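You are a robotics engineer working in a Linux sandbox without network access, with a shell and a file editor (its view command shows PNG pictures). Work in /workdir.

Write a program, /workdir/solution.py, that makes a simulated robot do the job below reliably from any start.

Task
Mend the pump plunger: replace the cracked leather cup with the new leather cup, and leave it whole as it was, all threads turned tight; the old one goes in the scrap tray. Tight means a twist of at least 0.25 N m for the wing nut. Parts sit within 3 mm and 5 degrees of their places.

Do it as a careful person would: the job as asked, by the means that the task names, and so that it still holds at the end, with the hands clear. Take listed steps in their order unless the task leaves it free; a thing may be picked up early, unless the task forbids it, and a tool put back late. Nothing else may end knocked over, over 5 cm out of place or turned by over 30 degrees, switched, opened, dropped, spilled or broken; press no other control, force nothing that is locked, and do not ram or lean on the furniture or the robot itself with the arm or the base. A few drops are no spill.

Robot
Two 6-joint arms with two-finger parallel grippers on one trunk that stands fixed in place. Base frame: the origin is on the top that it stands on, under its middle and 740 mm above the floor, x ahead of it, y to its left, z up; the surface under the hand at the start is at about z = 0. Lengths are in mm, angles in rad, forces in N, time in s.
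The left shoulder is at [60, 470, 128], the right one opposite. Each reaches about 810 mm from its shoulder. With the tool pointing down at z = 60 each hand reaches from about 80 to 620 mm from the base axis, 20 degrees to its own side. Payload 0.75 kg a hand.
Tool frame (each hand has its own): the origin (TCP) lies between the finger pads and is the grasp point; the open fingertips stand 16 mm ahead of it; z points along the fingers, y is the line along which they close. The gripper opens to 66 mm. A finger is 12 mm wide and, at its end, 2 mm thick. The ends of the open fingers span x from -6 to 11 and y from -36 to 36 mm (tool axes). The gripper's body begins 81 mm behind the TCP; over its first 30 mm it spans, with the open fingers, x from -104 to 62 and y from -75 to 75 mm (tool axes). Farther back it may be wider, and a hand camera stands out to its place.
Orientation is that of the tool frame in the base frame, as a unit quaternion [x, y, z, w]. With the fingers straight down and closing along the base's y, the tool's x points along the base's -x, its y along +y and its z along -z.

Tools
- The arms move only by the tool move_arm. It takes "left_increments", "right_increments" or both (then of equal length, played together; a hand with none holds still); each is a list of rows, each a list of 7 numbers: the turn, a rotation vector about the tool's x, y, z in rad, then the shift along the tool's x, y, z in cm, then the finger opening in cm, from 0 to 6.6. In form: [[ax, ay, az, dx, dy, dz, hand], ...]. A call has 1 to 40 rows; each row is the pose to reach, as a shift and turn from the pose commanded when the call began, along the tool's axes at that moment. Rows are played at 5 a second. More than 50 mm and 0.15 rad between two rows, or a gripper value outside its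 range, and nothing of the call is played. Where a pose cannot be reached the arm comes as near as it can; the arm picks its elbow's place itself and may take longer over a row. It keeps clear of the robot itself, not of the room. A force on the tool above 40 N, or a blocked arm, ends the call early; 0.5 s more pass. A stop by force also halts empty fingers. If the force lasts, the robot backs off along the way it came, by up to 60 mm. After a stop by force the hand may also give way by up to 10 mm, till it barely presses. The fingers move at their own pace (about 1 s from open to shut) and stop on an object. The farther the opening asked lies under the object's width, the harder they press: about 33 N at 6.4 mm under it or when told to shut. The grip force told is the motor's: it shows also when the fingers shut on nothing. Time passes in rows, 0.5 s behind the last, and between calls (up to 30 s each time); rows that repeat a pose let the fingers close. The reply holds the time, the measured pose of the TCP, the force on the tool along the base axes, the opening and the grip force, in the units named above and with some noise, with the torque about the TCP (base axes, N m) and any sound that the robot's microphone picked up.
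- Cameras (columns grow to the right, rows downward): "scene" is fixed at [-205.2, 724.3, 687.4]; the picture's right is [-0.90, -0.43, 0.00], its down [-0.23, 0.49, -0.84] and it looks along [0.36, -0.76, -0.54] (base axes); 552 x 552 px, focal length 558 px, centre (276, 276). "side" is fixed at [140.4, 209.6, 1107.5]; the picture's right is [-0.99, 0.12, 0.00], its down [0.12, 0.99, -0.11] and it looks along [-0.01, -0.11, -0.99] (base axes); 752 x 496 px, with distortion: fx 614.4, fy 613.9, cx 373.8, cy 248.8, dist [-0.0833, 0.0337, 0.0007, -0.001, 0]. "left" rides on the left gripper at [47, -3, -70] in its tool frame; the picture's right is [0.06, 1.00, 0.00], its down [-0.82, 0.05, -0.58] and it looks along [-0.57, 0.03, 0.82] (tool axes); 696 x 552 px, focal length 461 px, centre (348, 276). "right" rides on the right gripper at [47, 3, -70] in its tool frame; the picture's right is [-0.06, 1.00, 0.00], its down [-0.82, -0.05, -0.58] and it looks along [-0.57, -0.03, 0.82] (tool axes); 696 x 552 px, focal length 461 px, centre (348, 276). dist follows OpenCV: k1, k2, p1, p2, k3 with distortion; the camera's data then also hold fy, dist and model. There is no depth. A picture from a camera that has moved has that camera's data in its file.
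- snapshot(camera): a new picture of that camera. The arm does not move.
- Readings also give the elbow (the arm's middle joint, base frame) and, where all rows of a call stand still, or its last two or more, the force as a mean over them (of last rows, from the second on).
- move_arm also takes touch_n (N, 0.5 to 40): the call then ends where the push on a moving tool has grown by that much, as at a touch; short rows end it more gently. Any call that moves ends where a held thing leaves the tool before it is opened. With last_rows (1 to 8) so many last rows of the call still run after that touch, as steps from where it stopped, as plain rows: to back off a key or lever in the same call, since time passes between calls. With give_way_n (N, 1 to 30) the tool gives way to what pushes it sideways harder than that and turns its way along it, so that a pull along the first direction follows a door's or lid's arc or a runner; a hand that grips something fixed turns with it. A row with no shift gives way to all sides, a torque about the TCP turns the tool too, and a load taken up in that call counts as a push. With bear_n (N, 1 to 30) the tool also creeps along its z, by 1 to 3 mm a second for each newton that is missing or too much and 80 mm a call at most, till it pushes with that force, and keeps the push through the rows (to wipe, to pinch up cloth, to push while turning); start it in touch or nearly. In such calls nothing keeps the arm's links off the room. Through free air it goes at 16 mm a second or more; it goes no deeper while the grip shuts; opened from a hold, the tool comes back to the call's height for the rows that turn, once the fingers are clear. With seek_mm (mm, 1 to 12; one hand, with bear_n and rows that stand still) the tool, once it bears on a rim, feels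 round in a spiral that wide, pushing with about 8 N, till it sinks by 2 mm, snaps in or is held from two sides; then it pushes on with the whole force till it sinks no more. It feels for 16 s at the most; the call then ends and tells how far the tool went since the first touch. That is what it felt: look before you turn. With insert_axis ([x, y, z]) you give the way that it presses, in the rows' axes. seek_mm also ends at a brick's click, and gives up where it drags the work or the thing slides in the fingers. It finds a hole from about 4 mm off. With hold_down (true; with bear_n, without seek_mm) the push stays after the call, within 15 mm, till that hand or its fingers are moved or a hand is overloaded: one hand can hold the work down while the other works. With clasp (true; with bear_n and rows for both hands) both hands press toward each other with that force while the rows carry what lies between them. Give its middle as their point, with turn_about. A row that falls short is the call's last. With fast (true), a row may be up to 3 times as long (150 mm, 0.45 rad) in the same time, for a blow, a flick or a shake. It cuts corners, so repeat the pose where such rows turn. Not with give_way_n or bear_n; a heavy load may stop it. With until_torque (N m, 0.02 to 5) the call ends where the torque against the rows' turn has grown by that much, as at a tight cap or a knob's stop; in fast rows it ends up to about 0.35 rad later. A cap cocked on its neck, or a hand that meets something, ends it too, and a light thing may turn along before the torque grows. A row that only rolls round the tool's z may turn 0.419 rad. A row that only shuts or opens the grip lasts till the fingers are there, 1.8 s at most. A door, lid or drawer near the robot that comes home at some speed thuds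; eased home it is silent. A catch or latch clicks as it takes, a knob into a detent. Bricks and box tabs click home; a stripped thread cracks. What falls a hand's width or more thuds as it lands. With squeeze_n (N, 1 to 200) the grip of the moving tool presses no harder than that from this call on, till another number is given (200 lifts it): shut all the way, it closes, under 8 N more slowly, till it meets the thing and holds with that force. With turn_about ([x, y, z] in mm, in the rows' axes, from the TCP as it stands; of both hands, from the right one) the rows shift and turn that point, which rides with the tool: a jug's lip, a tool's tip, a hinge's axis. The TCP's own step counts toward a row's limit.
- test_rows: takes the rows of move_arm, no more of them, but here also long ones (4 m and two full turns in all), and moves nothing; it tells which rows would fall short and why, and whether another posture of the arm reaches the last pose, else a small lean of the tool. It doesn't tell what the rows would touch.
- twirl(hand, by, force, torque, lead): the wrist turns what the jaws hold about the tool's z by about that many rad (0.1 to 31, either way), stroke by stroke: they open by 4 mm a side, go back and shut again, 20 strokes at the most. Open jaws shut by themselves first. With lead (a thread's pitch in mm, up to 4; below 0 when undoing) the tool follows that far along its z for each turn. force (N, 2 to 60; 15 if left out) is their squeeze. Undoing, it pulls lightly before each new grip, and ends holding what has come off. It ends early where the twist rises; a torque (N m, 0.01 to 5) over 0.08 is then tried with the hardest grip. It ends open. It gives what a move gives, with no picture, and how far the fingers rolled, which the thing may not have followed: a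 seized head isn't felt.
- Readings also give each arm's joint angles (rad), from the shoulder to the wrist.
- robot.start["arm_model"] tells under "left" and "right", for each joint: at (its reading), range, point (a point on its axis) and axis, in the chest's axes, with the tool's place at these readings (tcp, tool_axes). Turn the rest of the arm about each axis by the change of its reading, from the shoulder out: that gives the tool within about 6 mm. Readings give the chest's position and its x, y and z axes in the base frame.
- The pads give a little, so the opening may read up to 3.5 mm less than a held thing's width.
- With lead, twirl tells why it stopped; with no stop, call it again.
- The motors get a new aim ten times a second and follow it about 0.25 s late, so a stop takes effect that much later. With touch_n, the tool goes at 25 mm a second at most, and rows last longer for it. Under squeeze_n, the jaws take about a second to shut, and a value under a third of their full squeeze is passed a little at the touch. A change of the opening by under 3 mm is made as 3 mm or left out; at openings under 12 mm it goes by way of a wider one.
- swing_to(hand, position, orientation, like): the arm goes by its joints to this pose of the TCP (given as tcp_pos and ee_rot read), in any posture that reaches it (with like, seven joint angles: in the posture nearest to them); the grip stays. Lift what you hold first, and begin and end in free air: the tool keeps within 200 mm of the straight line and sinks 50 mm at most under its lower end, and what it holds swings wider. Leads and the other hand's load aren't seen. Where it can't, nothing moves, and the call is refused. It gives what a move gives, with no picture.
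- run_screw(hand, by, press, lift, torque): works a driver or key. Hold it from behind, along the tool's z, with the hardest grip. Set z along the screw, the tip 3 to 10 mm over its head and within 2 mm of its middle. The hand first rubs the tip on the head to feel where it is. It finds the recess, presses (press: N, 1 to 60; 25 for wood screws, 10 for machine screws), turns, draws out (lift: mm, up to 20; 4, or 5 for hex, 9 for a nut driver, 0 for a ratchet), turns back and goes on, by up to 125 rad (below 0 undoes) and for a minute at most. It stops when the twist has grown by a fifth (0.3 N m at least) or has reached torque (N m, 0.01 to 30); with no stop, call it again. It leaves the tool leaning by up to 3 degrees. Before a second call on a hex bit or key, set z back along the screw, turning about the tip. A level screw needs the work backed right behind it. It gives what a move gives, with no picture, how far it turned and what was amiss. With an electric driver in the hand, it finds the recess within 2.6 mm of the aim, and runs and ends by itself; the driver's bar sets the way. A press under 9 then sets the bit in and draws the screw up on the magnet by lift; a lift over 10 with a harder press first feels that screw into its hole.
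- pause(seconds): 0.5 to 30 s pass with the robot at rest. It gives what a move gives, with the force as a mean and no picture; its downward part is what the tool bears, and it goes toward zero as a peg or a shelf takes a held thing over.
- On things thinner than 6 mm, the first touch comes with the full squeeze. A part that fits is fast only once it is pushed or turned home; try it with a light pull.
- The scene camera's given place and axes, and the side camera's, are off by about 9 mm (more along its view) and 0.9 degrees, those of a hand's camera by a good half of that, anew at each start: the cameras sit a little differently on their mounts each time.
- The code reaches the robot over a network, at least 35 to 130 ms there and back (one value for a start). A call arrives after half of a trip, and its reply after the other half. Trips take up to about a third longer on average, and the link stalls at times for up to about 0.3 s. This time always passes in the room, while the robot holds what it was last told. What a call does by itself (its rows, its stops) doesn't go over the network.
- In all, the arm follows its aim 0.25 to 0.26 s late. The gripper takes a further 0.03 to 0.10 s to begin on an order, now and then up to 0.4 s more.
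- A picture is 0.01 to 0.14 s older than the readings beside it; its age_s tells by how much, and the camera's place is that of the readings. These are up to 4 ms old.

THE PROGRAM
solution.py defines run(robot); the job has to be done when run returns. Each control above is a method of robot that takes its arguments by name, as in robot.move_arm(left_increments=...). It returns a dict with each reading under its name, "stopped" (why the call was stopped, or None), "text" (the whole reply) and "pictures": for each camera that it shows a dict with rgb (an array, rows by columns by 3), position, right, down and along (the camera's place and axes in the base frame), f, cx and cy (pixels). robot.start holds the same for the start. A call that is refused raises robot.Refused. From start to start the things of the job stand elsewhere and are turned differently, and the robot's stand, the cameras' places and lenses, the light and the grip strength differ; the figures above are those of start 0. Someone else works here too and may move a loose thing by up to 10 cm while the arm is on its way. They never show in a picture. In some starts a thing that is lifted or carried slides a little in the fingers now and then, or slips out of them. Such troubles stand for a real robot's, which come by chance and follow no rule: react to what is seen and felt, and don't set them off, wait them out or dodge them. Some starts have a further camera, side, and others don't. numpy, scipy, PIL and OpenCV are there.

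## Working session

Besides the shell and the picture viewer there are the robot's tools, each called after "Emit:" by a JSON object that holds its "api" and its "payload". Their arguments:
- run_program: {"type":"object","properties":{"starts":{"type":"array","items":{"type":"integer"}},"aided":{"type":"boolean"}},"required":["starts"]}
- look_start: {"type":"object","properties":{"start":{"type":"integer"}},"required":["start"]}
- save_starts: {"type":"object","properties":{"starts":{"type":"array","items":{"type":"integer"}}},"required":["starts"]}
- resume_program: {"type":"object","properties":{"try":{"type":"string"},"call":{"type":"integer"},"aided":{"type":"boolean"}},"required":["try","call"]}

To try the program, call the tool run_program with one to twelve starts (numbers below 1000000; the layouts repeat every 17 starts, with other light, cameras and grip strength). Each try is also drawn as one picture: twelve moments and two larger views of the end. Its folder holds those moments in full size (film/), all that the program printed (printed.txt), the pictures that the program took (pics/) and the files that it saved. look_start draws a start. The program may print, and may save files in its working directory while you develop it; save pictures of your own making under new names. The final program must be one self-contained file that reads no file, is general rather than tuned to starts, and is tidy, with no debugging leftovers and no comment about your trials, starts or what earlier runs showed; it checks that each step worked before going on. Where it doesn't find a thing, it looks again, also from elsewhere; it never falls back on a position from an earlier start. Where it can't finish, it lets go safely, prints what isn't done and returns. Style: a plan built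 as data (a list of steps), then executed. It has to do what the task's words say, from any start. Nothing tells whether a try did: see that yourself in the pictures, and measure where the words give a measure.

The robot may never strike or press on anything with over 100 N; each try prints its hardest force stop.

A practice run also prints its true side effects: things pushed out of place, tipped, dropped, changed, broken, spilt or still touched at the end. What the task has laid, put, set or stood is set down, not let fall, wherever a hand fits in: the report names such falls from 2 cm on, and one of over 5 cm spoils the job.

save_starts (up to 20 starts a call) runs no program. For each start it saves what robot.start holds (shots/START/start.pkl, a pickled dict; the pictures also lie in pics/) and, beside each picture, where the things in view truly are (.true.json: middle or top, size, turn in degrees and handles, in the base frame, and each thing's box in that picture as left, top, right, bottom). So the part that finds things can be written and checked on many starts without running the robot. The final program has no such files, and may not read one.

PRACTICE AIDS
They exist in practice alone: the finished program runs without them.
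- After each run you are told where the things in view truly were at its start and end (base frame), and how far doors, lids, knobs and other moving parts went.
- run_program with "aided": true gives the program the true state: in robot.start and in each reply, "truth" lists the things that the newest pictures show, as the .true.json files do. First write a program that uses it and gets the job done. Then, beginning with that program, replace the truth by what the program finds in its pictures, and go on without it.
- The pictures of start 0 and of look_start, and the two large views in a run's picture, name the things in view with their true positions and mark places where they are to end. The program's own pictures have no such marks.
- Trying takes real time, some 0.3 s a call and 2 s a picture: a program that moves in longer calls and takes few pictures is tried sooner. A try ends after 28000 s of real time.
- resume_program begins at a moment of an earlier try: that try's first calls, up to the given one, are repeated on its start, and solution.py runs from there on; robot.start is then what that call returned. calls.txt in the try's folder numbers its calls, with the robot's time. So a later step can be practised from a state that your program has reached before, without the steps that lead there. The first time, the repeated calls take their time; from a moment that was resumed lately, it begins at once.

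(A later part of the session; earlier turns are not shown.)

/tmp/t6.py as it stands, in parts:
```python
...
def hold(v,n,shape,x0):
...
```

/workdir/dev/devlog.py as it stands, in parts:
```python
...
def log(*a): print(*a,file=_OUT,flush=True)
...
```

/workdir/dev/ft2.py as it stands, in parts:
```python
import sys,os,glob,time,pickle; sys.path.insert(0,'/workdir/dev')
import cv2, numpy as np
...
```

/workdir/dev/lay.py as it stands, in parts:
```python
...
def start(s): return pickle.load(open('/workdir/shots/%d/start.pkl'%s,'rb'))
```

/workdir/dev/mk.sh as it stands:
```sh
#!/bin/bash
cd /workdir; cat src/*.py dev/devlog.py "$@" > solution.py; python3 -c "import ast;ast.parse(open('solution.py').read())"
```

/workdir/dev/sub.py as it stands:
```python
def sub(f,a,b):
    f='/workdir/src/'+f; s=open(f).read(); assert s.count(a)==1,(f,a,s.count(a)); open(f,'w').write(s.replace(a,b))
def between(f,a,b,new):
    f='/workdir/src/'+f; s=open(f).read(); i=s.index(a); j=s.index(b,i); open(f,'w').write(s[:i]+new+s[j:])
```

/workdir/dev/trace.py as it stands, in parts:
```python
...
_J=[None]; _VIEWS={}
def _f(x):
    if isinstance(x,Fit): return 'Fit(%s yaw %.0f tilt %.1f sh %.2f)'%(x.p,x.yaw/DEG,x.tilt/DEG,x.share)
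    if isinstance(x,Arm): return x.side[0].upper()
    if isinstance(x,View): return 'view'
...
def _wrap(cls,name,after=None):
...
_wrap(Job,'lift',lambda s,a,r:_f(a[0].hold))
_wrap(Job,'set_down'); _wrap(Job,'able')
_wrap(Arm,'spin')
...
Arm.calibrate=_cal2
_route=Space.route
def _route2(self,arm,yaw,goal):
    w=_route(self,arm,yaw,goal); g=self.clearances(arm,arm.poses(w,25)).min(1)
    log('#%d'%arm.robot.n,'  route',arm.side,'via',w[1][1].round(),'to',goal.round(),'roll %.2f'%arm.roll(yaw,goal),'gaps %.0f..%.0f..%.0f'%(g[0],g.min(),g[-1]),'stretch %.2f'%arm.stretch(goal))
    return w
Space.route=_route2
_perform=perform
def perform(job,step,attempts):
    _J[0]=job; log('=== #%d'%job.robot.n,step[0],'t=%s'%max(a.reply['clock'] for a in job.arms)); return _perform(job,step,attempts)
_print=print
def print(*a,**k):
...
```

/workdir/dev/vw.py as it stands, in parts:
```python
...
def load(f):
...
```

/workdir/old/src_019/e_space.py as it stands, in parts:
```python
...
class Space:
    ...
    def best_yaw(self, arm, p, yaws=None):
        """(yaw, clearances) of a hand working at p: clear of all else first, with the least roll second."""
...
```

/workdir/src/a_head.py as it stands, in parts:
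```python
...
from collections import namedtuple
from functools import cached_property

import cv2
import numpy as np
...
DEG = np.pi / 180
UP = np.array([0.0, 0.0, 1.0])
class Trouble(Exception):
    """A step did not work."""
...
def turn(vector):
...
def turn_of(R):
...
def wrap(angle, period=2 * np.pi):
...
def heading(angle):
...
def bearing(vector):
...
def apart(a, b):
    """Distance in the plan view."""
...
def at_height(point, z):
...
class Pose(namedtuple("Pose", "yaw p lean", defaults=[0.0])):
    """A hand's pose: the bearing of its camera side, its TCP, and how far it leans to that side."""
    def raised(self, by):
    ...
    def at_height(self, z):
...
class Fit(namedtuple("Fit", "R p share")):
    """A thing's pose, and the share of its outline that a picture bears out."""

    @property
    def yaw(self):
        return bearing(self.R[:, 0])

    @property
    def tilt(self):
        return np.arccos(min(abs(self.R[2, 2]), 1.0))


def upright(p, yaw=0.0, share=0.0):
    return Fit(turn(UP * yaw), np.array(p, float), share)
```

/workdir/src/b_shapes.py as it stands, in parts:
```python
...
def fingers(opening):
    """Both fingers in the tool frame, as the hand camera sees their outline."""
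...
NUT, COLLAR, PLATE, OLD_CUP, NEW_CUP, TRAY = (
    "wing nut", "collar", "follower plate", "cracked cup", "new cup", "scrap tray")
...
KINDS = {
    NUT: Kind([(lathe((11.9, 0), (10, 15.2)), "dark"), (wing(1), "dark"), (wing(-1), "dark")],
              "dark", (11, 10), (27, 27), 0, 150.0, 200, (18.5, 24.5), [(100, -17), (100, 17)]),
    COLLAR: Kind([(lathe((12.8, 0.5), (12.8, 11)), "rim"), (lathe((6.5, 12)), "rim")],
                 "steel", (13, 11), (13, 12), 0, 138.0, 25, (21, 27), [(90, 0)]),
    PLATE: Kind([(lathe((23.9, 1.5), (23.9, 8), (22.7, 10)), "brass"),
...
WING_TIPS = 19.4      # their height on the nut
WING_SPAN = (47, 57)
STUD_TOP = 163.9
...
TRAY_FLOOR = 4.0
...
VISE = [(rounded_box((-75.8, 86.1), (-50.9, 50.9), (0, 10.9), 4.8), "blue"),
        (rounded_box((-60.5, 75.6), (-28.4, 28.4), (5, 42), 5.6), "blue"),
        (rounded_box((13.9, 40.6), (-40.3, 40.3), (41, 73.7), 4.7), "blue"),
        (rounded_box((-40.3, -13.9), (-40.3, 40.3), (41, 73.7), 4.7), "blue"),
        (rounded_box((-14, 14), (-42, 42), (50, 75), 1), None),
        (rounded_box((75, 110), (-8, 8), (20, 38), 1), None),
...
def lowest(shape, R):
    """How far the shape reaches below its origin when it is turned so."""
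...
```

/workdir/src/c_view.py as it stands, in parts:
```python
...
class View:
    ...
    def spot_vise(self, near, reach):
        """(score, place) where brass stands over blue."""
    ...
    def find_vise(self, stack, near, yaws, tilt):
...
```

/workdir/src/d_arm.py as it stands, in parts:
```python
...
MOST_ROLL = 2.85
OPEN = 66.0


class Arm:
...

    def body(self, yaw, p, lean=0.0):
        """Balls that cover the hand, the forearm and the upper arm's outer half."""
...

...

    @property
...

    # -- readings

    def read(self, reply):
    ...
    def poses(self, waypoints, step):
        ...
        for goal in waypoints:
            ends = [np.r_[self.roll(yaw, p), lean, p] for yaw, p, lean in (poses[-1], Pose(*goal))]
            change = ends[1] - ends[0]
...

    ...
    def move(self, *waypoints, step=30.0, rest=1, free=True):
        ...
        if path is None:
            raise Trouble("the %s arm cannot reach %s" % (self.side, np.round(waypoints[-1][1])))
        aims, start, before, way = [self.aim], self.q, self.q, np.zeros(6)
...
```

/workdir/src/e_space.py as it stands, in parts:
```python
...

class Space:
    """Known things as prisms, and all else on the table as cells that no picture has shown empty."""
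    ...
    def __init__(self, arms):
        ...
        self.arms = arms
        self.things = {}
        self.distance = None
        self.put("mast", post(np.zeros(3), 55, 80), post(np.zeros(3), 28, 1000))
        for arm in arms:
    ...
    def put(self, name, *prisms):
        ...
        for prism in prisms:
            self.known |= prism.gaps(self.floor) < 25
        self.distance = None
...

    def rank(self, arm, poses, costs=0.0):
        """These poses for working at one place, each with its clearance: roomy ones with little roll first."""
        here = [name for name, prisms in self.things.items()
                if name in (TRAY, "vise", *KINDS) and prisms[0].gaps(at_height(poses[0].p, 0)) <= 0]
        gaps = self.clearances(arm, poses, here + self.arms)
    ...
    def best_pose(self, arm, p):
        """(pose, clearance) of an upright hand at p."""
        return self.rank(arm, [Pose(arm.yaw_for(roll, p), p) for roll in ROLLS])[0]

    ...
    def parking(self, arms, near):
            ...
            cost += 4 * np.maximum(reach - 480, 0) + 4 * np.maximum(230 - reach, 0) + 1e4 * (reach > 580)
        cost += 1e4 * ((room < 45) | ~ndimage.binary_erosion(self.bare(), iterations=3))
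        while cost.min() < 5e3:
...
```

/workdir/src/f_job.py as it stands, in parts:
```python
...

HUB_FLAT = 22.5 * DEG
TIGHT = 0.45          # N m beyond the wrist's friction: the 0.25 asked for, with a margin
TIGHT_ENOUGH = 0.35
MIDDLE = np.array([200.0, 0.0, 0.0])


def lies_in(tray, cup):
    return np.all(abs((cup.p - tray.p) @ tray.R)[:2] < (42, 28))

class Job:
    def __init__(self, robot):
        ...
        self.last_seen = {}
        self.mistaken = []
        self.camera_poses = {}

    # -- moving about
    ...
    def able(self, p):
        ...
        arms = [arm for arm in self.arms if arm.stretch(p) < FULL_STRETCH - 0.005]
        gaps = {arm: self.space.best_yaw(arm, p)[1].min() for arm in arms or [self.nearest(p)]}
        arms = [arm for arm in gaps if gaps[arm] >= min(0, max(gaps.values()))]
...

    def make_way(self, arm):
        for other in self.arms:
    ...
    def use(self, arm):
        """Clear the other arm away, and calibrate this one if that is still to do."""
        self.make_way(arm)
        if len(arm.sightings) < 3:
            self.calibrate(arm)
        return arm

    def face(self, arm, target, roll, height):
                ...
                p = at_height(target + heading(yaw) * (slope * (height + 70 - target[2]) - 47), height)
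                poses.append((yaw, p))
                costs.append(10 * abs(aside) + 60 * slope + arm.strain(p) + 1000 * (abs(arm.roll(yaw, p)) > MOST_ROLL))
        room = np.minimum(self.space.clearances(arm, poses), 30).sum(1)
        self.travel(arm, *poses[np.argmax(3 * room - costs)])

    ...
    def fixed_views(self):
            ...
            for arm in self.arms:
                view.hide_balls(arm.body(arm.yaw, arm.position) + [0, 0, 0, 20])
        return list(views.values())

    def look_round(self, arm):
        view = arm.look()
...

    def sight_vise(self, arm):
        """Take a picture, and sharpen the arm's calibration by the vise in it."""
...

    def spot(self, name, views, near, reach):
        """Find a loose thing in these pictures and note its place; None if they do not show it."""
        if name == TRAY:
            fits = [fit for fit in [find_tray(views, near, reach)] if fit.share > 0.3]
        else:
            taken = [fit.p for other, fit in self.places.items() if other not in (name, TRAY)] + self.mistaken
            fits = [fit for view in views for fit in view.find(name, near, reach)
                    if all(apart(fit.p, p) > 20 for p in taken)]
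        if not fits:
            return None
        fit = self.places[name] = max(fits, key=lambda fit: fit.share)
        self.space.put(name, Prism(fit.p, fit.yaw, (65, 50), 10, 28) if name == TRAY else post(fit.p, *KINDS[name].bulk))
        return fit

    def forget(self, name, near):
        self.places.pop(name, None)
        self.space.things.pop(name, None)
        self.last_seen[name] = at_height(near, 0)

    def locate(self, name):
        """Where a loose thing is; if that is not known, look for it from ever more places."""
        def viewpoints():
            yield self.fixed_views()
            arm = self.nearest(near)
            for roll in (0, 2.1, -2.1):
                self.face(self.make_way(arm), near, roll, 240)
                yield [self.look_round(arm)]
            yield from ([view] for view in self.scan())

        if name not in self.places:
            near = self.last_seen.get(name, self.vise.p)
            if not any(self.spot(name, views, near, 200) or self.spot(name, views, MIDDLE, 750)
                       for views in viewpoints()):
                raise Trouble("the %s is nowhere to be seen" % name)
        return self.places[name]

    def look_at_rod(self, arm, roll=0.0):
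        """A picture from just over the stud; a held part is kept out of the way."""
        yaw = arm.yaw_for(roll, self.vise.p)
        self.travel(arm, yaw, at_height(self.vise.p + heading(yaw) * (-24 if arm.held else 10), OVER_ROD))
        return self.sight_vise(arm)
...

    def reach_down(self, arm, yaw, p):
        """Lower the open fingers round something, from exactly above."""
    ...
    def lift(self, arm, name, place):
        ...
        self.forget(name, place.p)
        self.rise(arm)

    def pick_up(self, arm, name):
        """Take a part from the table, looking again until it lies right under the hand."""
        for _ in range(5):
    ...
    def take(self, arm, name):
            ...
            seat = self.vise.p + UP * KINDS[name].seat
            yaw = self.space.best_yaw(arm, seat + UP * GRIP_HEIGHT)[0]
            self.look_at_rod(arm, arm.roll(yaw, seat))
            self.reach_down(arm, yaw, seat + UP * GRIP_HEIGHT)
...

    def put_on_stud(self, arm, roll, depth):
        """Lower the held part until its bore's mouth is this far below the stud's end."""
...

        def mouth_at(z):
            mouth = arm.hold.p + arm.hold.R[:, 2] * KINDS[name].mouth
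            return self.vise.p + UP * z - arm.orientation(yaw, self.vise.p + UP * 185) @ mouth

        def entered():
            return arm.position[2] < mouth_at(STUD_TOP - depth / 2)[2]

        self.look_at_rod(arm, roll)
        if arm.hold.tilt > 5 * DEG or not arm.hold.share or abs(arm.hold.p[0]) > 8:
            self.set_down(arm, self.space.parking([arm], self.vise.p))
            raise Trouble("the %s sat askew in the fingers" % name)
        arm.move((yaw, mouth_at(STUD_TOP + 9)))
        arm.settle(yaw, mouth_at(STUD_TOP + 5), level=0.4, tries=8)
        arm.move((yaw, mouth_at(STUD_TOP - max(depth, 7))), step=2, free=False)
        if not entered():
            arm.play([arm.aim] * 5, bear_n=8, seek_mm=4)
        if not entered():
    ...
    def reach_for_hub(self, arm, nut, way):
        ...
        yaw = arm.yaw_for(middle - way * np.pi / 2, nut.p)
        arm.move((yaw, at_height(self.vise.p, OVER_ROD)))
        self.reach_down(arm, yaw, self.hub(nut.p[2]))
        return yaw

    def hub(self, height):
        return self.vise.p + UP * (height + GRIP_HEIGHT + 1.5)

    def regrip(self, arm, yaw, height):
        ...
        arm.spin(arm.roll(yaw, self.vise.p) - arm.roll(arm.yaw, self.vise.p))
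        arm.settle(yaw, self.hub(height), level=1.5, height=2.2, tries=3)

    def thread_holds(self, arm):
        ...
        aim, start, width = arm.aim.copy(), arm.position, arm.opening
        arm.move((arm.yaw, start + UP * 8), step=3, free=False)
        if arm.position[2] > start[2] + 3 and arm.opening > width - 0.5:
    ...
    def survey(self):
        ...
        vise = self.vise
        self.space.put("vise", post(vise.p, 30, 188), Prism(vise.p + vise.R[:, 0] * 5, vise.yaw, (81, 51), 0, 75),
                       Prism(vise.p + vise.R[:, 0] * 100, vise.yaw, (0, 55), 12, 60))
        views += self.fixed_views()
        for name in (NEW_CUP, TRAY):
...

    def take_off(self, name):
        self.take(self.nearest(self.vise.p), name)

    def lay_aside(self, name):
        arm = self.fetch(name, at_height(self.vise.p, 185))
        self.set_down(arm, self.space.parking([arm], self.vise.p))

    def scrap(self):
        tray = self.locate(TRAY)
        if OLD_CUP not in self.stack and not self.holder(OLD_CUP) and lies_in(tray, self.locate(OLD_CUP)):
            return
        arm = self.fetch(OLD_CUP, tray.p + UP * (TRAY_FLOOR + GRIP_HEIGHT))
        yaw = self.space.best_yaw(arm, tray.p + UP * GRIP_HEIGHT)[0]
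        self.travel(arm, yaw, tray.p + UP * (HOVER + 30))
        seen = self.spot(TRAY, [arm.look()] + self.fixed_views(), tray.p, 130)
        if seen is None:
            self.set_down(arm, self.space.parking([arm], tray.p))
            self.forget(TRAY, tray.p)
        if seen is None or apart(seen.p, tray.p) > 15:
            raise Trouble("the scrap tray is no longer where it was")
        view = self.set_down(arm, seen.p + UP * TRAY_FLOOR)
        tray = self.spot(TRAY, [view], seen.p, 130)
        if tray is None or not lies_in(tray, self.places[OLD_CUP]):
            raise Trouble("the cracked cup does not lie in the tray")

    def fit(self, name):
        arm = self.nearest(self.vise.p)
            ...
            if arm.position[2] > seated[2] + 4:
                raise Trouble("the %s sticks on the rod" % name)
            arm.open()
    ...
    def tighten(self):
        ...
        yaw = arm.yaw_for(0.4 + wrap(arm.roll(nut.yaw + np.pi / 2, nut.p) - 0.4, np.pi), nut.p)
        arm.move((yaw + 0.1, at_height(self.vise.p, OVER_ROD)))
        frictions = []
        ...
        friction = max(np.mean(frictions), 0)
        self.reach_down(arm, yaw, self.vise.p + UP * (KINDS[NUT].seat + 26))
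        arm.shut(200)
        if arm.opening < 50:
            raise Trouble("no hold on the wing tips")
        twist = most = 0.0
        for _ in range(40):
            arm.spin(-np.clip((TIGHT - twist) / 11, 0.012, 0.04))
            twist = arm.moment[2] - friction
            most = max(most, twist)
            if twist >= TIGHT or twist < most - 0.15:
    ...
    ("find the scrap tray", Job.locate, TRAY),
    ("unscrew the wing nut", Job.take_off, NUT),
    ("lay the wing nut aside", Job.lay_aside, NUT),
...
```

```bash
cd /workdir && cat > /tmp/e.py <<'E'
import sys; sys.path.insert(0,'/workdir/dev')
from sub import *
sub('a_head.py','''        return np.arccos(min(abs(self.R[2, 2]), 1.0))
''','''        return np.arccos(min(abs(self.R[2, 2]), 1.0))

    @property
    def fallen(self):
        return self.tilt > 45 * DEG
''')
sub('d_arm.py','''    def body(self, yaw, p, lean=0.0):''','''    def grasp(self, yaw, lean, point, floor, aside=0.0):
        """The pose that has a point between the pads, this far to the camera side, and the fingertips at this height."""
        R = self.orientation(yaw, at_height(point, floor + 16), lean)
        p = point - R[:, 0] * aside
        return Pose(yaw, p + R[:, 2] * (floor + lowest(FINGERS, R) - p[2]) / R[2, 2], lean)

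    def landing(self, yaw, place, share=1.0):
        """The pose that sets the held part down at a place, with this share of the lean that would right it."""
        axis = self.hold.R[:, 2]
        lean = share * np.clip(np.arctan2(-axis[0], -axis[2]), *LEAN_RANGE)
        R = self.orientation(yaw, place + UP * 16, lean)
        p = place - R @ self.hold.p + UP * lowest(KINDS[self.held].shape, R @ self.hold.R)
        return Pose(yaw, at_height(p, max(p[2], place[2] + lowest(FINGERS, R))), lean)

    def body(self, yaw, p, lean=0.0):''')
sub('d_arm.py','''OPEN = 66.0
''','''LEAN_RANGE = (-0.65, 0.82)    # in which the hand's body stays off the table
OPEN = 66.0
FINGERS = [(corners, None) for corners in fingers(OPEN)]
''')
sub('d_arm.py','''    # -- readings
''','''    @property
    def calibrated(self):
        return len(self.sightings) >= 3 and bool(self.finger_edges)

    # -- readings
''')
sub('e_space.py','''            self.known |= prism.gaps(self.floor) < 25''','''            self.known |= prism.gaps(self.floor - UP * 1000) < 25''')
sub('e_space.py','''        self.things = {}
''','''        self.things = {}
        self.shunned = []
''')
sub('e_space.py','''                if name in (TRAY, "vise", *KINDS) and prisms[0].gaps(at_height(poses[0].p, 0)) <= 0]''',
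'''                if name in ("rod", *KINDS) and prisms[0].gaps(at_height(place, 0)) <= 0]''')
sub('e_space.py','def rank(self, arm, poses, costs=0.0):','def rank(self, arm, place, poses, costs=0.0):')
sub('e_space.py','self.rank(arm, [Pose(','self.rank(arm, p, [Pose(')
sub('e_space.py','''        cost += 1e4 * ((room < 45) |''','''        for place in self.shunned:
            cost += 1e4 * (np.linalg.norm(self.floor - place, axis=2) < 60)
        cost += 1e4 * ((room < 45) |''')
sub('e_space.py','''class Space:''','''def vise_prisms(vise):
    bounds = [(points.min(0), points.max(0)) for points, _ in VISE]
    return [Prism(vise.p + vise.R @ (low + high) / 2, vise.yaw, (high - low)[:2] / 2, 2, high[2] + 2) for low, high in bounds]


def tray_prisms(tray):
    walls = [Prism(tray.p + tray.R[:, i] * side * (72, 57)[i], tray.yaw, (72 * i, 57 * (1 - i)), 4, 28)
             for i in (0, 1) for side in (-1, 1)]
    return [Prism(tray.p, tray.yaw, (72, 57), 0, -100), *walls]


class Space:''')

between('f_job.py','def lies_in(tray, cup):','class Job:','''def lies_in(tray, p, margin):
    return np.all(abs((p - tray.p) @ tray.R)[:2] < np.array([72, 57]) - margin)


''')
sub('f_job.py','''        self.mistaken = []
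''','''        self.mistaken = []
        self.failed_yaws = []
''')
between('f_job.py','        gaps = {arm: self.space.best_yaw','    def make_way','''        gaps = {arm: self.space.best_pose(arm, p)[1] for arm in arms or [self.nearest(p)]}
        arms = [arm for arm in gaps if gaps[arm] >= min(0, max(gaps.values()))]
        return sorted(arms, key=lambda arm: apart(arm.shoulder, self.vise.p))

    def travel(self, arm, goal):
        route = self.space.route(arm, goal)
        if route is None:
            raise Trouble("the %s arm has no way to %s" % (arm.side, np.round(goal.p)))
        arm.move(*route)

    def hover(self, arm, ranked, height):
        """Go over the first of these poses that has room and is in reach; returns its number."""
        for pose, gap in ranked:
            if gap > -15 and arm.path([pose.at_height(HIGH - 100), pose], 60):
                self.travel(arm, pose.at_height(height))
                return pose
        raise Trouble("there is no room for the %s hand at %s" % (arm.side, np.round(pose.p)))

    def rise(self, arm):
        over_rod = self.vise and apart(arm.position, self.vise.p) < 60
        height = OVER_ROD if over_rod else HOVER
        if arm.position[2] < height - 5:
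            arm.move(arm.pose.at_height(height), step=8 if arm.held else 20, free=not arm.held)

    def park(self, arm):
        if abs(arm.position[1]) < 285 or arm.position[2] < HIGH - 15:
            home = at_height(arm.shoulder + heading(arm.inward * 45 * DEG) * 240, HIGH)
            self.travel(arm, Pose(arm.yaw_for(0, home), home))

''')
sub('f_job.py','returns its number','returns it')
sub('f_job.py','''        self.make_way(arm)
        if len(arm.sightings) < 3:
            self.calibrate(arm)''','''        self.make_way(arm)
        if self.vise and not arm.calibrated:
            self.calibrate(arm)''')
sub('f_job.py','poses.append((yaw, p))','poses.append(Pose(yaw, p))')
sub('f_job.py','self.travel(arm, *poses[np.argmax','self.travel(arm, poses[np.argmax')
sub('f_job.py','arm.body(arm.yaw, arm.position)','arm.body(*arm.pose)')
between('f_job.py','    def look_round(self, arm):','    def sight_vise','''    def scan(self, near):
        """Pictures all round from a hand high over the table near a place."""
        arm, views = self.use(self.nearest(near)), []
        p = self.space.lookout(arm, near)
        for roll in sorted((-2.5, -1.25, 0, 1.25, 2.5), reverse=bool(arm.roll(arm.yaw, arm.position) > 0)):
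            self.travel(arm, Pose(arm.yaw_for(roll, p), p))
            views.append(arm.look())
            if arm.calibrated:
                self.space.carve(views[-1])
        return views

    def guess_vise(self):
        """Poses of the vise as one picture after another suggests them."""
        pictures = sorted(self.robot.start["pictures"].items(), key=lambda item: item[0] in ("left", "right"))
        for view in chain((View(picture) for _, picture in pictures), chain.from_iterable(map(self.scan, LOOKOUTS))):
            for _, place in view.spot_vise(MIDDLE, 700):
                fit = view.find_vise(self.stack, place, np.arange(0, 360, 15) * DEG, 0.05)
                turned = view.find_vise(self.stack, place, [fit.yaw + np.pi], 0.05)
                fit = max(fit, turned, key=view.handle_share)
                if fit.share > 0.65 and view.handle_share(fit) > 0.05:
                    yield upright(at_height(fit.p, 0), fit.yaw)

''')
sub('a_head.py','from functools import cached_property\n','from functools import cached_property\nfrom itertools import chain\n')
sub('f_job.py','''MIDDLE = np.array([200.0, 0.0, 0.0])
''','''MIDDLE = np.array([200.0, 0.0, 0.0])
LOOKOUTS = [MIDDLE + [x, side * y, 0] for x, y in ((60, 120), (60, 330), (-200, 220)) for side in (1, -1)]
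''')
sub('f_job.py','''            if len(arm.sightings) < 3:
                self.face(arm, self.vise.p + UP * 30, roll, HIGH)
                views.append(self.sight_vise(arm))
        if len(arm.sightings) < 3:''','''            if not arm.calibrated:
                self.face(arm, self.vise.p + UP * 30, roll, HIGH)
                views.append(self.sight_vise(arm))
        if not arm.calibrated:''')
between('f_job.py','    def spot(self, name, views, near, reach):','    def look_at_rod','''    def spot(self, name, views, near, reach):
        """Find a loose thing in these pictures and note its place; None if they do not show it."""
        if name == TRAY:
            fits = [fit for fit in [find_tray(views, near, reach)] if fit.share > 0.3]
        else:
            level = TRAY_FLOOR * (TRAY in self.places and lies_in(self.places[TRAY], near, 0))
            taken = [fit.p for other, fit in self.places.items() if other not in (name, TRAY)] + self.mistaken
            fits = [fit for view in views for fit in view.find(name, at_height(near, level), reach)
                    if all(apart(fit.p, p) > 20 for p in taken)]
        if not fits:
            return None
        fit = self.places[name] = max(fits, key=lambda fit: fit.share)
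        self.space.put(name, *tray_prisms(fit) if name == TRAY else [post(fit.p, *KINDS[name].bulk)])
        return fit

    def forget(self, name, near):
        self.places.pop(name, None)
        self.space.things.pop(name, None)
        self.last_seen[name] = at_height(near, 0)

    def locate(self, name):
        """Where a loose thing is; if that is not known, look for it from ever more places."""
        def viewpoints():
            yield self.scan(near)
            yield self.fixed_views()
            yield from map(self.scan, sorted(LOOKOUTS, key=lambda p: apart(p, near)))

        if name not in self.places:
            near = self.last_seen.get(name, self.vise.p)
            if not any(self.spot(name, views, near, 250) or self.spot(name, views, MIDDLE, 750)
                       for views in viewpoints()):
                raise Trouble("the %s is nowhere to be seen" % name)
        return self.places[name]

''')
sub('f_job.py','self.travel(arm, yaw, at_height(self.vise.p + heading(yaw) * (-24 if arm.held else 10), OVER_ROD))','self.travel(arm, Pose(yaw, at_height(self.vise.p + heading(yaw) * (-24 if arm.held else 10), OVER_ROD)))')
between('f_job.py','    def reach_down(self','    def put_on_stud','''    def reach_down(self, arm, pose):
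        """Lower the open fingers round something, from exactly above."""
        arm.move(pose.raised(28))
        arm.settle(pose.raised(28), height=3)
        arm.move(pose, step=8, free=False)
        if arm.position[2] > pose.p[2] + 6:
            raise Trouble("the fingers came down on something")
        arm.settle(pose, level=0.8, tries=4)

    def grip(self, arm, name, width=None):
        least, most = width or KINDS[name].width
        arm.shut(KINDS[name].squeeze)
        if not least < arm.opening < most:
            raise Trouble("no proper hold on the %s" % name)

    def lift(self, arm, name, place):
        """Raise the gripped part from its place."""
        R, p = arm.frame
        axes = place.R if name == NUT or place.fallen else turn(UP * arm.yaw)
        arm.held, arm.width = name, arm.opening
        arm.hold = Fit(R.T @ axes, R.T @ (place.p - p) * [1, 0, 1], 1.0)
        self.stack = [other for other in self.stack if other != name]
        self.forget(name, place.p)
        self.rise(arm)

    def grasps(self, arm, name, place):
        """Ranked poses to grip a part: a standing one from above, a fallen one leaning toward its top."""
        floor = place.p[2] - lowest(KINDS[name].shape, place.R)
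        if place.fallen:
            top = place.R[:, 2]
            point = place.p + top * (WING_TIPS if name == NUT else KINDS[name].bulk[1] / 2)
            ways = [(side, lean) for side in (-1, 1) for lean in (0.55, 0.3, 0.0, -0.3)]
            poses = [arm.grasp(bearing(side * top), side * lean, point, floor - 1, 3) for side, lean in ways]
            costs = [10 * side - 120 * lean for side, lean in ways]
        else:
            flats = [place.yaw + side * HUB_FLAT + half for side in (-1, 1) for half in (0, np.pi)]
            poses = [arm.grasp(yaw, lean, place.p + UP * 7.5, floor + 2) for lean in (0, -0.25, 0.25, -0.5, 0.5)
                     for yaw in (flats if name == NUT else arm.yaw_for(ROLLS, place.p))]
            costs = [(35 + 20 * abs(pose.lean)) * bool(pose.lean) for pose in poses]
        failures = [sum(abs(wrap(pose.yaw - yaw, np.pi)) < 0.5 for yaw in self.failed_yaws) for pose in poses]
        return self.space.rank(arm, place.p, poses, costs + 40 * np.array(failures))

    def pick_up(self, arm, name):
        """Take a part from the table, looking again until it lies right under the hand."""
        for _ in range(5):
            place = self.locate(name)
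            if arm not in self.able(at_height(place.p, GRIP_HEIGHT)):
                raise Trouble("the %s now lies better for the other arm" % name)
            self.places.pop(name)
            self.hover(self.make_way(arm), self.grasps(arm, name, place), HOVER)
            seen = self.spot(name, [arm.look()], place.p, 120)
            if seen is None:
                self.mistaken.append(place.p)
                self.forget(name, self.last_seen.get(name, place.p))
                continue
            over = [pose for pose, _ in self.grasps(arm, name, seen)[:8] if apart(pose.p, arm.position) < 12
                    and abs(wrap(pose.yaw - arm.yaw)) < 0.2 and abs(pose.lean - arm.pose.lean) < 0.1]
            if over:
                self.failed_yaws.append(over[0].yaw)
                self.reach_down(arm, over[0])
                self.grip(arm, name, WING_SPAN if name == NUT and seen.fallen else None)
                self.failed_yaws.clear()
                return self.lift(arm, name, seen)
        raise Trouble("the %s is not where it seemed to be" % name)

    def set_down(self, arm, place):
        """Put the held part down as upright as the hand can turn it, let go only then, and see it there."""
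        name = arm.held
        self.space.shunned.append(place)
        ways = [(yaw, share) for yaw in arm.yaw_for(ROLLS, place) for share in (1.0, 0.5, 0.0)]
        poses = [arm.landing(yaw, place, share) for yaw, share in ways]
        ranked = self.space.rank(arm, place, poses, np.array([150 * (1 - share) for _, share in ways]))
        chosen = self.hover(arm, ranked, place[2] + HOVER)
        arm.look()
        yaw, share = next(way for way, pose in zip(ways, poses) if pose is chosen)
        landed = arm.landing(yaw, place, share)
        arm.move(landed.raised(9), step=10, free=False)
        if arm.position[2] < landed.p[2] + 15:
            arm.move(landed.raised(-4), step=2.5, free=False)
        if arm.position[2] > landed.p[2] + 7:
            raise Trouble("something is in the way under the %s" % name)
        arm.open()
        self.space.shunned.pop()
        self.forget(name, place)
        self.rise(arm)
        if abs(landed.lean) > 0.3:
            self.travel(arm, self.space.best_pose(arm, place + UP * HOVER)[0])
        view = arm.look()
        self.mistaken.clear()
        if not self.spot(name, [view], place, 40):
            raise Trouble("the %s does not lie where it was set down" % name)
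        return view

    def take(self, name, arms=()):
        """Get a part from the rod or the table into a hand, one of these if it can be; returns that hand."""
        arm = self.holder(name)
        if arm:
            return arm
        place = at_height(self.vise.p, 185) if name in self.stack else at_height(self.locate(name).p, GRIP_HEIGHT)
        arm = self.use(min(self.able(place), key=lambda arm: arm not in arms))
        if name not in self.stack:
            self.pick_up(arm, name)
        elif name == NUT:
            self.unscrew(arm)
        else:
            seat = self.vise.p + UP * KINDS[name].seat
            pose = self.space.best_pose(arm, seat + UP * GRIP_HEIGHT)[0]
            self.look_at_rod(arm, arm.roll(pose.yaw, seat))
            self.reach_down(arm, pose)
            self.grip(arm, name)
            self.lift(arm, name, upright(seat))
        return arm

    def fetch(self, name, goal):
        """Get a part squarely into a hand that can work at the goal, by way of the table if need be."""
        for _ in range(4):
            bringers = self.able(goal)
            arm = self.take(name, bringers)
            if arm in bringers and arm.hold.tilt < ASKEW:
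                return arm
            self.set_down(arm, self.space.parking([arm] if arm in bringers else self.arms, goal))
        raise Trouble("the %s cannot be brought squarely to its place" % name)

''')
sub('f_job.py','HUB_FLAT = 22.5 * DEG\n','HUB_FLAT = 22.5 * DEG\nASKEW = 5 * DEG\n')
between('f_job.py','        def mouth_at(z):','        if not entered():\n            arm.play','''        def mouth_at(z):
            mouth = arm.hold.p + arm.hold.R[:, 2] * KINDS[name].mouth
            return Pose(yaw, self.vise.p + UP * z - arm.orientation(yaw, self.vise.p + UP * 185) @ mouth)

        def entered():
            return arm.position[2] < mouth_at(STUD_TOP - depth / 2).p[2]

        self.look_at_rod(arm, roll)
        if arm.hold.tilt > ASKEW or not arm.hold.share or abs(arm.hold.p[0]) > 8:
            self.set_down(arm, self.space.parking([arm], self.vise.p))
            raise Trouble("the %s sat askew in the fingers" % name)
        arm.move(mouth_at(STUD_TOP + 9))
        arm.settle(mouth_at(STUD_TOP + 5), level=0.4, tries=8)
        arm.move(mouth_at(STUD_TOP - max(depth, 7)), step=2, free=False)
''')
sub('f_job.py','''        arm.move((yaw, at_height(self.vise.p, OVER_ROD)))
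        self.reach_down(arm, yaw, self.hub(nut.p[2]))
        return yaw

    def hub(self, height):
        return self.vise.p + UP * (height + GRIP_HEIGHT + 1.5)''','''        arm.move(Pose(yaw, at_height(self.vise.p, OVER_ROD)))
        self.reach_down(arm, self.hub(yaw, nut.p[2]))
        return yaw

    def hub(self, yaw, height):
        return Pose(yaw, self.vise.p + UP * (height + GRIP_HEIGHT + 1.5))''')
sub('f_job.py','arm.settle(yaw, self.hub(height), level','arm.settle(self.hub(yaw, height), level')
sub('f_job.py','arm.move((arm.yaw, start + UP * 8), step=3','arm.move(Pose(arm.yaw, start + UP * 8), step=3')
between('f_job.py','        self.space.put("vise", post','        views += self.fixed_views()','''        self.space.put("vise", *vise_prisms(vise))
        self.space.put("rod", post(vise.p, 30, 188))
''')
between('f_job.py','    def take_off(self, name):','    def fit(self, name):','''    def lay_aside(self, name):
        arm = self.take(name)
        self.set_down(arm, self.space.parking([arm], self.vise.p))

    def scrap(self):
        tray = self.locate(TRAY)
        if OLD_CUP not in self.stack and not self.holder(OLD_CUP) and lies_in(tray, self.locate(OLD_CUP).p, 30):
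            return
        arm = self.fetch(OLD_CUP, tray.p + UP * (TRAY_FLOOR + GRIP_HEIGHT))
        self.travel(arm, self.space.best_pose(arm, tray.p + UP * (TRAY_FLOOR + GRIP_HEIGHT))[0].at_height(HOVER + 30))
        seen = self.spot(TRAY, [arm.look()] + self.fixed_views(), tray.p, 130)
        if seen is None:
            self.set_down(arm, self.space.parking([arm], tray.p))
            self.forget(TRAY, tray.p)
        if seen is None or apart(seen.p, tray.p) > 15:
            raise Trouble("the scrap tray is no longer where it was")
        view = self.set_down(arm, seen.p + UP * TRAY_FLOOR)
        tray = self.spot(TRAY, [view], seen.p, 130)
        if tray is None or not lies_in(tray, self.places[OLD_CUP].p, 30):
            raise Trouble("the cracked cup does not lie in the tray")

''')
between('f_job.py','            yaw = self.space.best_yaw(arm, seat + UP * GRIP_HEIGHT)[0]\n            self.put_on_stud','                raise Trouble("the %s sticks','''            yaw = self.space.best_pose(arm, seat + UP * GRIP_HEIGHT)[0].yaw
            self.put_on_stud(arm, arm.roll(yaw, seat), 10)
            seated = Pose(yaw, seat - arm.orientation(yaw, seat + UP * GRIP_HEIGHT) @ arm.hold.p)
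            arm.move(seated.raised(-4), step=5, free=False)
            if arm.position[2] > seated.p[2] + 4:
''')
sub('f_job.py','arm.move((yaw + 0.1, at_height(self.vise.p, OVER_ROD)))','arm.move(Pose(yaw + 0.1, at_height(self.vise.p, OVER_ROD)))')
sub('f_job.py','self.reach_down(arm, yaw, self.vise.p + UP * (KINDS[NUT].seat + 26))','self.reach_down(arm, Pose(yaw, self.vise.p + UP * (KINDS[NUT].seat + 26)))')
sub('f_job.py','''            self.rise(arm)
            if arm.lost:''','''            self.rise(arm)
            if arm.astray:
                arm.swing_to_aim()
            if arm.lost:''')
sub('f_job.py','Job.take_off, NUT','Job.take, NUT')
sub('d_arm.py','poses[-1], Pose(*goal))]','poses[-1], goal)]')
sub('d_arm.py','np.round(waypoints[-1][1])','np.round(waypoints[-1].p)')
E
python3 /tmp/e.py; awk '/=== .* tighten the wing nut/{f=1} f' runs/019_start10/out.txt | head -24 | cut -c1-220; python3 - <<'E'
import pickle
rec=pickle.load(open('/workdir/runs/019_start10/rec.pkl','rb'))
for i in (306,307,308): r=rec[i][2]; print(i,r['right_tcp_pos'],r['right_opening'],r['right_grasp_force'],r['right_moment'],r['right_joint angles'][-1],[(t['yaw'],t['foot_top_z']) for t in r['truth'] if 'nut' in t['name']])
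E
```

```text
=== #293 tighten the wing nut t=473.6
#293-293 park [L] -> None [300.3 470.5 325.4] roll -0.00 F[ 0. -1. -0.] Mz -0.01 op 66.0 
#293   route right via [167. -43. 214.] to [167. -43. 212.] roll -0.51 gaps 10..9..9 stretch 0.87
#295   cal right n 9 pts 215/222 med 0.44 moved [-0.09  0.03 -0.11]  [-0.22  0.14 -0.13  4.25  0.93 -0.48]
#293-295 sight_nut [R] -> Fit([173.24 -35.83 150.73] yaw 16 tilt 0.0 sh 0.93) rod+[ -6.1  -6.9 213. ] roll -0.51 F[-1.  0.  3.] Mz -0.01 op 66.0  TRUE [184.0, -42.0] z150.0 yaw -166.0 tilt 0
#296-297 spin [-0.03] -> None rod+[  0.7   1.3 212.9] roll 0.61 F[-2. -8. -3.] Mz 0.02 op 66.0 
#297-298 spin [-0.03] -> None rod+[  0.5   1.9 213.1] roll 0.57 F[ 0. -4. -2.] Mz 0.03 op 66.0 
#298-299 spin [-0.03] -> None rod+[  0.4   1.4 213.2] roll 0.54 F[-2. -8. -3.] Mz -0.01 op 66.0 
#299-306 reach_down [R, -1.30, [173.66 -35.29 176.  ]] -> None rod+[ -0.1  -0.3 175.8] roll 0.53 F[1. 1. 3.] Mz 0.01 op 66.0 
#308 move_arm t=490.9 stopped in row 1 (right hand): the held thing left the tool; the commanded pose is now the measured one
#307-308 spin [-0.04] -> stopped in row 1 (right hand): the held thing left the tool; the commanded pose is now the measured one rod+[ -0.5  -0.6 172.8] roll 0.49 F[0. 1. 1.] Mz -0.07 op 20.4 
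#308-309 spin [-0.04] -> None rod+[ -0.5  -0.6 172.8] roll 0.46 F[2. 4. 6.] Mz 0.05 op 20.2 
#309-310 spin [-0.04] -> None rod+[ -0.5  -0.5 172.8] roll 0.42 F[0. 4. 6.] Mz 0.03 op 20.2 
#310-311 spin [-0.04] -> None rod+[ -0.5  -0.6 172.9] roll 0.38 F[1. 4. 5.] Mz 0.01 op 20.2 
#311-312 spin [-0.04] -> None rod+[ -0.5  -0.6 172.9] roll 0.34 F[1. 3. 5.] Mz 0.04 op 20.2 
#312-313 spin [-0.04] -> None rod+[ -0.6  -0.6 172.9] roll 0.30 F[1. 3. 3.] Mz 0.02 op 20.2 
#313-314 spin [-0.04] -> None rod+[ -0.6  -0.6 173. ] roll 0.27 F[-1. -1.  2.] Mz 0.05 op 20.2 
#314-315 spin [-0.04] -> None rod+[ -0.6  -0.6 172.9] roll 0.23 F[0. 3. 4.] Mz 0.02 op 20.2 
#315-316 spin [-0.04] -> None rod+[ -0.6  -0.6 172.9] roll 0.19 F[-0.  1.  0.] Mz 0.06 op 20.2 
#316-317 spin [-0.04] -> None rod+[ -0.6  -0.6 173. ] roll 0.16 F[-1. -2. -0.] Mz 0.05 op 20.2 
#317-318 spin [-0.04] -> None rod+[ -0.6  -0.6 173. ] roll 0.12 F[ 0. -2.  2.] Mz 0.04 op 20.2 
#318-319 spin [-0.04] -> None rod+[ -0.6  -0.6 173. ] roll 0.08 F[ 0. -0.  2.] Mz 0.00 op 20.2 
#319-320 spin [-0.04] -> None rod+[ -0.7  -0.6 172.9] roll 0.04 F[ 0. -0.  0.] Mz 0.08 op 20.2 
#320-321 spin [-0.03] -> None rod+[ -0.6  -0.6 172.9] roll 0.00 F[0. 2. 2.] Mz 0.07 op 20.2 
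306 [187.0, -38.1, 176.6] 66.0 0.1 [-0.18, 0.02, 0.01] -0.522 [(-166.0, [150.0, 176.0])]
307 [186.9, -38.2, 176.4] 53.6 33.3 [-0.1, -0.05, -0.01] -0.524 [(-166.0, [150.0, 176.0])]
308 [186.6, -38.4, 173.6] 20.4 32.9 [-0.02, 0.07, -0.07] -0.482 [(-105.0, [150.0, 176.0])]
```

```bash
cd /workdir && cat > /tmp/e.py <<'E'
import sys; sys.path.insert(0,'/workdir/dev')
from sub import *
sub('f_job.py','''            if gap > -15 and arm.path([pose.at_height(HIGH - 100), pose], 60):
                self.travel(arm, pose.at_height(height))
                return pose''','''            route = gap > -15 and self.space.route(arm, pose.at_height(height))
            if route and arm.path(route + [pose], 40):
                arm.move(*route)
                return pose''')
sub('f_job.py','''                self.forget(name, self.last_seen.get(name, place.p))
''','''                self.space.things.pop(name)
''')
sub('f_job.py','''        fit = self.places[name] = max(fits, key=lambda fit: fit.share)
''','''        fit = self.places[name] = max(fits, key=lambda fit: fit.share)
        self.last_seen.setdefault(name, fit.p)
''')
sub('f_job.py','''        arm.shut(200)
        if arm.opening < 50:
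            raise Trouble("no hold on the wing tips")
''','''        self.grip(arm, NUT, WING_SPAN)
''')
sub('f_job.py','''            twist = arm.moment[2] - friction
''','''            if arm.opening < WING_SPAN[0]:
                raise Trouble("the fingers slid off the wing tips")
            twist = arm.moment[2] - friction
''')
s=open('/workdir/dev/trace.py').read()
s=s[:s.index('_route=Space.route')]+'''_route=Space.route
def _route2(self,arm,goal):
    w=_route(self,arm,goal)
    if w is None: log('#%d'%arm.robot.n,'  route NONE',arm.side,_f(goal)); return w
    g=self.clearances(arm,arm.poses(w,25)).min(1)
    log('#%d'%arm.robot.n,'  route',arm.side,'via',w[1][1].round(),'to',goal.p.round(),'roll %.2f lean %.2f'%(arm.roll(goal.yaw,goal.p),goal.lean),'gaps %.0f..%.0f..%.0f'%(g[0],g.min(),g[-1]),'stretch %.2f'%arm.stretch(goal.p))
    return w
Space.route=_route2
'''+s[s.index('_perform=perform'):]
s=s.replace("    if isinstance(x,Arm)","    if isinstance(x,Pose): return 'Pose(%s yaw %.0f lean %.2f)'%(x.p.round(1),x.yaw/DEG,x.lean)\n    if isinstance(x,Arm)",1)
s=s.replace("'Fit(%s yaw %.0f tilt %.1f sh %.2f)'%(x.p,x.yaw/DEG,x.tilt/DEG,x.share)","'Fit(%s yaw %.0f tilt %.1f sh %.2f)'%(x.p.round(1),x.yaw/DEG,np.arccos(np.clip(x.R[2,2],-1,1))/DEG,x.share)")
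s=s.replace("_wrap(Job,'set_down'); _wrap(Job,'able')","_wrap(Job,'set_down'); _wrap(Job,'able'); _wrap(Job,'scan')\n_hover=Job.hover\ndef _hover2(self,arm,ranked,h):\n    r=_hover(self,arm,ranked,h); k=next(i for i,x in enumerate(ranked) if x[0] is r); log('#%d'%arm.robot.n,'hover',_f(r),'rank',k,'gap %.0f'%ranked[k][1]); return r\nJob.hover=_hover2")
open('/workdir/dev/trace.py','w').write(s)
open('/workdir/dev/drop.py','w').write('''# practice only: let go of a carried part at a random row
DROP_P={NUT:0.8,COLLAR:0.6,PLATE:0.5,OLD_CUP:0.5,NEW_CUP:0.5}; DROP_MAX=4
_play=Arm.play; _rng=[None]; _drops=[0]; _armed={}
_lift=Job.lift
def _lift2(self,arm,name,place):
    if _rng[0] is None: _rng[0]=np.random.default_rng(int(abs(sum(self.robot.start['left_tcp_pos'])*1000+self.robot.start['right_tcp_pos'][0]*77777))+SEED)
    r=_lift(self,arm,name,place)
    _armed[arm]=_drops[0]<DROP_MAX and _rng[0].random()<DROP_P[name]
    return r
Job.lift=_lift2
def _play2(self,aims,**o):
    if self.held and _armed.get(self) and len(aims)>8 and not o:
        _armed[self]=False; _drops[0]+=1
        k=int(_rng[0].integers(2,len(aims)-3)); aims=aims[:k+2]
        R0,p0=self.chain(self.aim)[:2]; poses=[self.chain(q)[:2] for q in aims]; self.aim=np.array(aims[-1])
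        rows=[[float(v) for v in (*turn_of(R0.T@R),*(R0.T@(p-p0)/10),0.0 if i<k-1 else min(6.6,self.width/10+0.8))] for i,(R,p) in enumerate(poses)]
        reply=self.robot.move_arm(**{self.side+'_increments':rows}); self.read(reply)
        if reply['stopped']: self.aim=self.q.copy()
        log('#%d'%self.robot.n,'DROP',self.held,'row',k,'at',poses[k][1].round(),'rod+',(poses[k][1]-_J[0].vise.p).round())
        self.lost,self.held=self.held,None
        raise Trouble('the %s left the fingers'%self.lost)
    return _play(self,aims,**o)
Arm.play=_play2
SEED=0
''')
E
python3 /tmp/e.py; dev/mk.sh dev/trace.py; grep -n "\.pose\b" src/f_job.py src/d_arm.py | grep -v view | cut -c1-140
```

```text
src/f_job.py:61:            arm.move(arm.pose.at_height(height), step=8 if arm.held else 20, free=not arm.held)
src/f_job.py:284:                    and abs(wrap(pose.yaw - arm.yaw)) < 0.2 and abs(pose.lean - arm.pose.lean) < 0.1]
src/d_arm.py:319:        poses = [self.pose]
```

Emit:
{"api": "run_program", "payload": {"starts": [2,11,14,15], "aided": true}}

```text
start 2: the program ran to its end; ended at 680 s after 390 calls; force stops 2, the hardest at 54 N; side effects: none; picture: runs/024_start2/film.png
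truly, at the start (base frame, mm): new leather cup middle [105.0, 339.0, 9.0], turned -173.0 degrees; follower plate middle [160.0, 100.0, 130.0], turned 90.0 degrees; spacer collar middle [160.0, 100.0, 144.0], turned 90.0 degrees; wing nut middle [160.0, 100.0, 163.0], turned 90.0 degrees; cracked leather cup middle [160.0, 100.0, 113.0], turned 90.0 degrees; scrap top [206.0, -122.0, 4.0], turned 53.0 degrees
truly, at the end (base frame, mm): new leather cup middle [160.0, 99.0, 113.0], turned 76.0 degrees; follower plate middle [160.0, 99.0, 130.0], turned 86.0 degrees; spacer collar middle [160.0, 99.0, 144.0], turned 83.0 degrees; wing nut middle [186.0, 254.0, 9.0], turned 130.0 degrees; cracked leather cup middle [209.0, -126.0, 13.0], turned 97.0 degrees; scrap top [206.0, -122.0, 4.0], turned 53.0 degrees; scrap tray middle [206.0, -122.0, 14.0], turned 53.0 degrees; pump grease tin middle [-60.0, -200.0, 35.0], turned 110.0 degrees
Trying to fit the new cup: the left arm fell short of its aim.
Trying to start the wing nut on its thread: the wing nut left the fingers.
Trying to start the wing nut on its thread: the wing nut left the fingers.
Trying to start the wing nut on its thread: the left arm met something (stopped in row 1 (left hand): the force on the tool passed its limit at 54 N (the readings are from after the stop); the commanded pose is now the measured one).
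Trying to start the wing nut on its thread: the wing nut now lies better for the other arm.
Trying to start the wing nut on its thread: the right arm fell short of its aim.
Trying to start the wing nut on its thread: the left arm fell short of its aim.
Trying to start the wing nut on its thread: no proper hold on the wing nut.
Not done: start the wing nut on its thread; run the wing nut down; tighten the wing nut; draw the hands back.

start 11: the program ran to its end; ended at 519 s after 314 calls; force stops 0; side effects: none; picture: runs/024_start11/film.png
truly, at the start (base frame, mm): new leather cup middle [113.0, 76.0, 9.0], turned -123.0 degrees; follower plate middle [255.0, -28.0, 130.0], turned 135.0 degrees; spacer collar middle [255.0, -28.0, 144.0], turned 135.0 degrees; wing nut middle [255.0, -28.0, 163.0], turned 135.0 degrees; cracked leather cup middle [255.0, -28.0, 113.0], turned 135.0 degrees; scrap top [357.0, -174.0, 4.0], turned 101.0 degrees; scrap tray middle [357.0, -174.0, 14.0], turned 101.0 degrees; pipe paste tin middle [141.0, -283.0, 25.0], turned 155.0 degrees; pump grease tin middle [311.0, -396.0, 35.0], turned 155.0 degrees; leaflet middle [-98.0, -143.0, 133.0], turned 134.0 degrees
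truly, at the end (base frame, mm): new leather cup middle [254.0, -28.0, 113.0], turned -112.0 degrees; follower plate middle [255.0, -28.0, 130.0], turned 149.0 degrees; spacer collar middle [254.0, -28.0, 144.0], turned 133.0 degrees; wing nut middle [255.0, -28.0, 163.0], turned 3.0 degrees; cracked leather cup middle [358.0, -171.0, 13.0], turned 115.0 degrees; scrap top [357.0, -175.0, 4.0], turned 101.0 degrees; pump grease tin middle [311.0, -396.0, 35.0], turned 155.0 degrees; pipe paste tin middle [141.0, -283.0, 25.0], turned 155.0 degrees; scrap tray middle [357.0, -175.0, 14.0], turned 101.0 degrees; leaflet middle [-98.0, -143.0, 133.0], turned 134.0 degrees
The wing nut is tightened with 0.43 N m.
The plunger is mended.

start 14: the program ran to its end; ended at 559 s after 338 calls; force stops 0; side effects: none; picture: runs/024_start14/film.png
truly, at the start (base frame, mm): new leather cup middle [337.0, 23.0, 9.0], turned 149.0 degrees; follower plate middle [184.0, -42.0, 130.0], turned 45.0 degrees; spacer collar middle [184.0, -42.0, 144.0], turned 45.0 degrees; wing nut middle [184.0, -42.0, 163.0], turned 45.0 degrees; cracked leather cup middle [184.0, -42.0, 113.0], turned 45.0 degrees; scrap top [106.0, -244.0, 4.0], turned 85.0 degrees; leaflet middle [205.0, 251.0, 133.0], turned 31.0 degrees; scrap tray middle [106.0, -244.0, 14.0], turned 85.0 degrees
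truly, at the end (base frame, mm): new leather cup middle [184.0, -43.0, 113.0], turned 162.0 degrees; follower plate middle [184.0, -42.0, 130.0], turned 61.0 degrees; spacer collar middle [183.0, -43.0, 144.0], turned -176.0 degrees; wing nut middle [184.0, -42.0, 163.0], turned -175.0 degrees; cracked leather cup middle [107.0, -241.0, 13.0], turned -11.0 degrees; scrap top [106.0, -244.0, 4.0], turned 85.0 degrees; leaflet middle [205.0, 251.0, 133.0], turned 31.0 degrees; scrap tray middle [106.0, -244.0, 14.0], turned 85.0 degrees
Trying to fit the collar: no proper hold on the collar.
The wing nut is tightened with 0.48 N m.
The plunger is mended.

start 15: the program ran to its end; ended at 519 s after 314 calls; force stops 0; side effects: none; picture: runs/024_start15/film.png
truly, at the start (base frame, mm): new leather cup middle [202.0, 96.0, 9.0], turned 10.0 degrees; follower plate middle [184.0, -28.0, 130.0], turned 135.0 degrees; spacer collar middle [184.0, -28.0, 144.0], turned 135.0 degrees; wing nut middle [184.0, -28.0, 163.0], turned 135.0 degrees; cracked leather cup middle [184.0, -28.0, 113.0], turned 135.0 degrees; scrap top [359.0, -87.0, 4.0], turned 131.0 degrees; scrap tray middle [359.0, -87.0, 14.0], turned 131.0 degrees; pipe paste tin middle [71.0, -283.0, 25.0], turned 155.0 degrees; pump grease tin middle [240.0, -396.0, 35.0], turned 155.0 degrees
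truly, at the end (base frame, mm): new leather cup middle [184.0, -28.0, 113.0], turned -12.0 degrees; follower plate middle [184.0, -29.0, 130.0], turned 76.0 degrees; spacer collar middle [184.0, -28.0, 144.0], turned 127.0 degrees; wing nut middle [184.0, -28.0, 163.0], turned -14.0 degrees; cracked leather cup middle [357.0, -85.0, 13.0], turned 128.0 degrees; scrap top [359.0, -87.0, 4.0], turned 131.0 degrees; pump grease tin middle [240.0, -396.0, 35.0], turned 155.0 degrees; pipe paste tin middle [71.0, -283.0, 25.0], turned 155.0 degrees; scrap tray middle [359.0, -87.0, 14.0], turned 131.0 degrees
The wing nut is tightened with 0.46 N m.
The plunger is mended.
```

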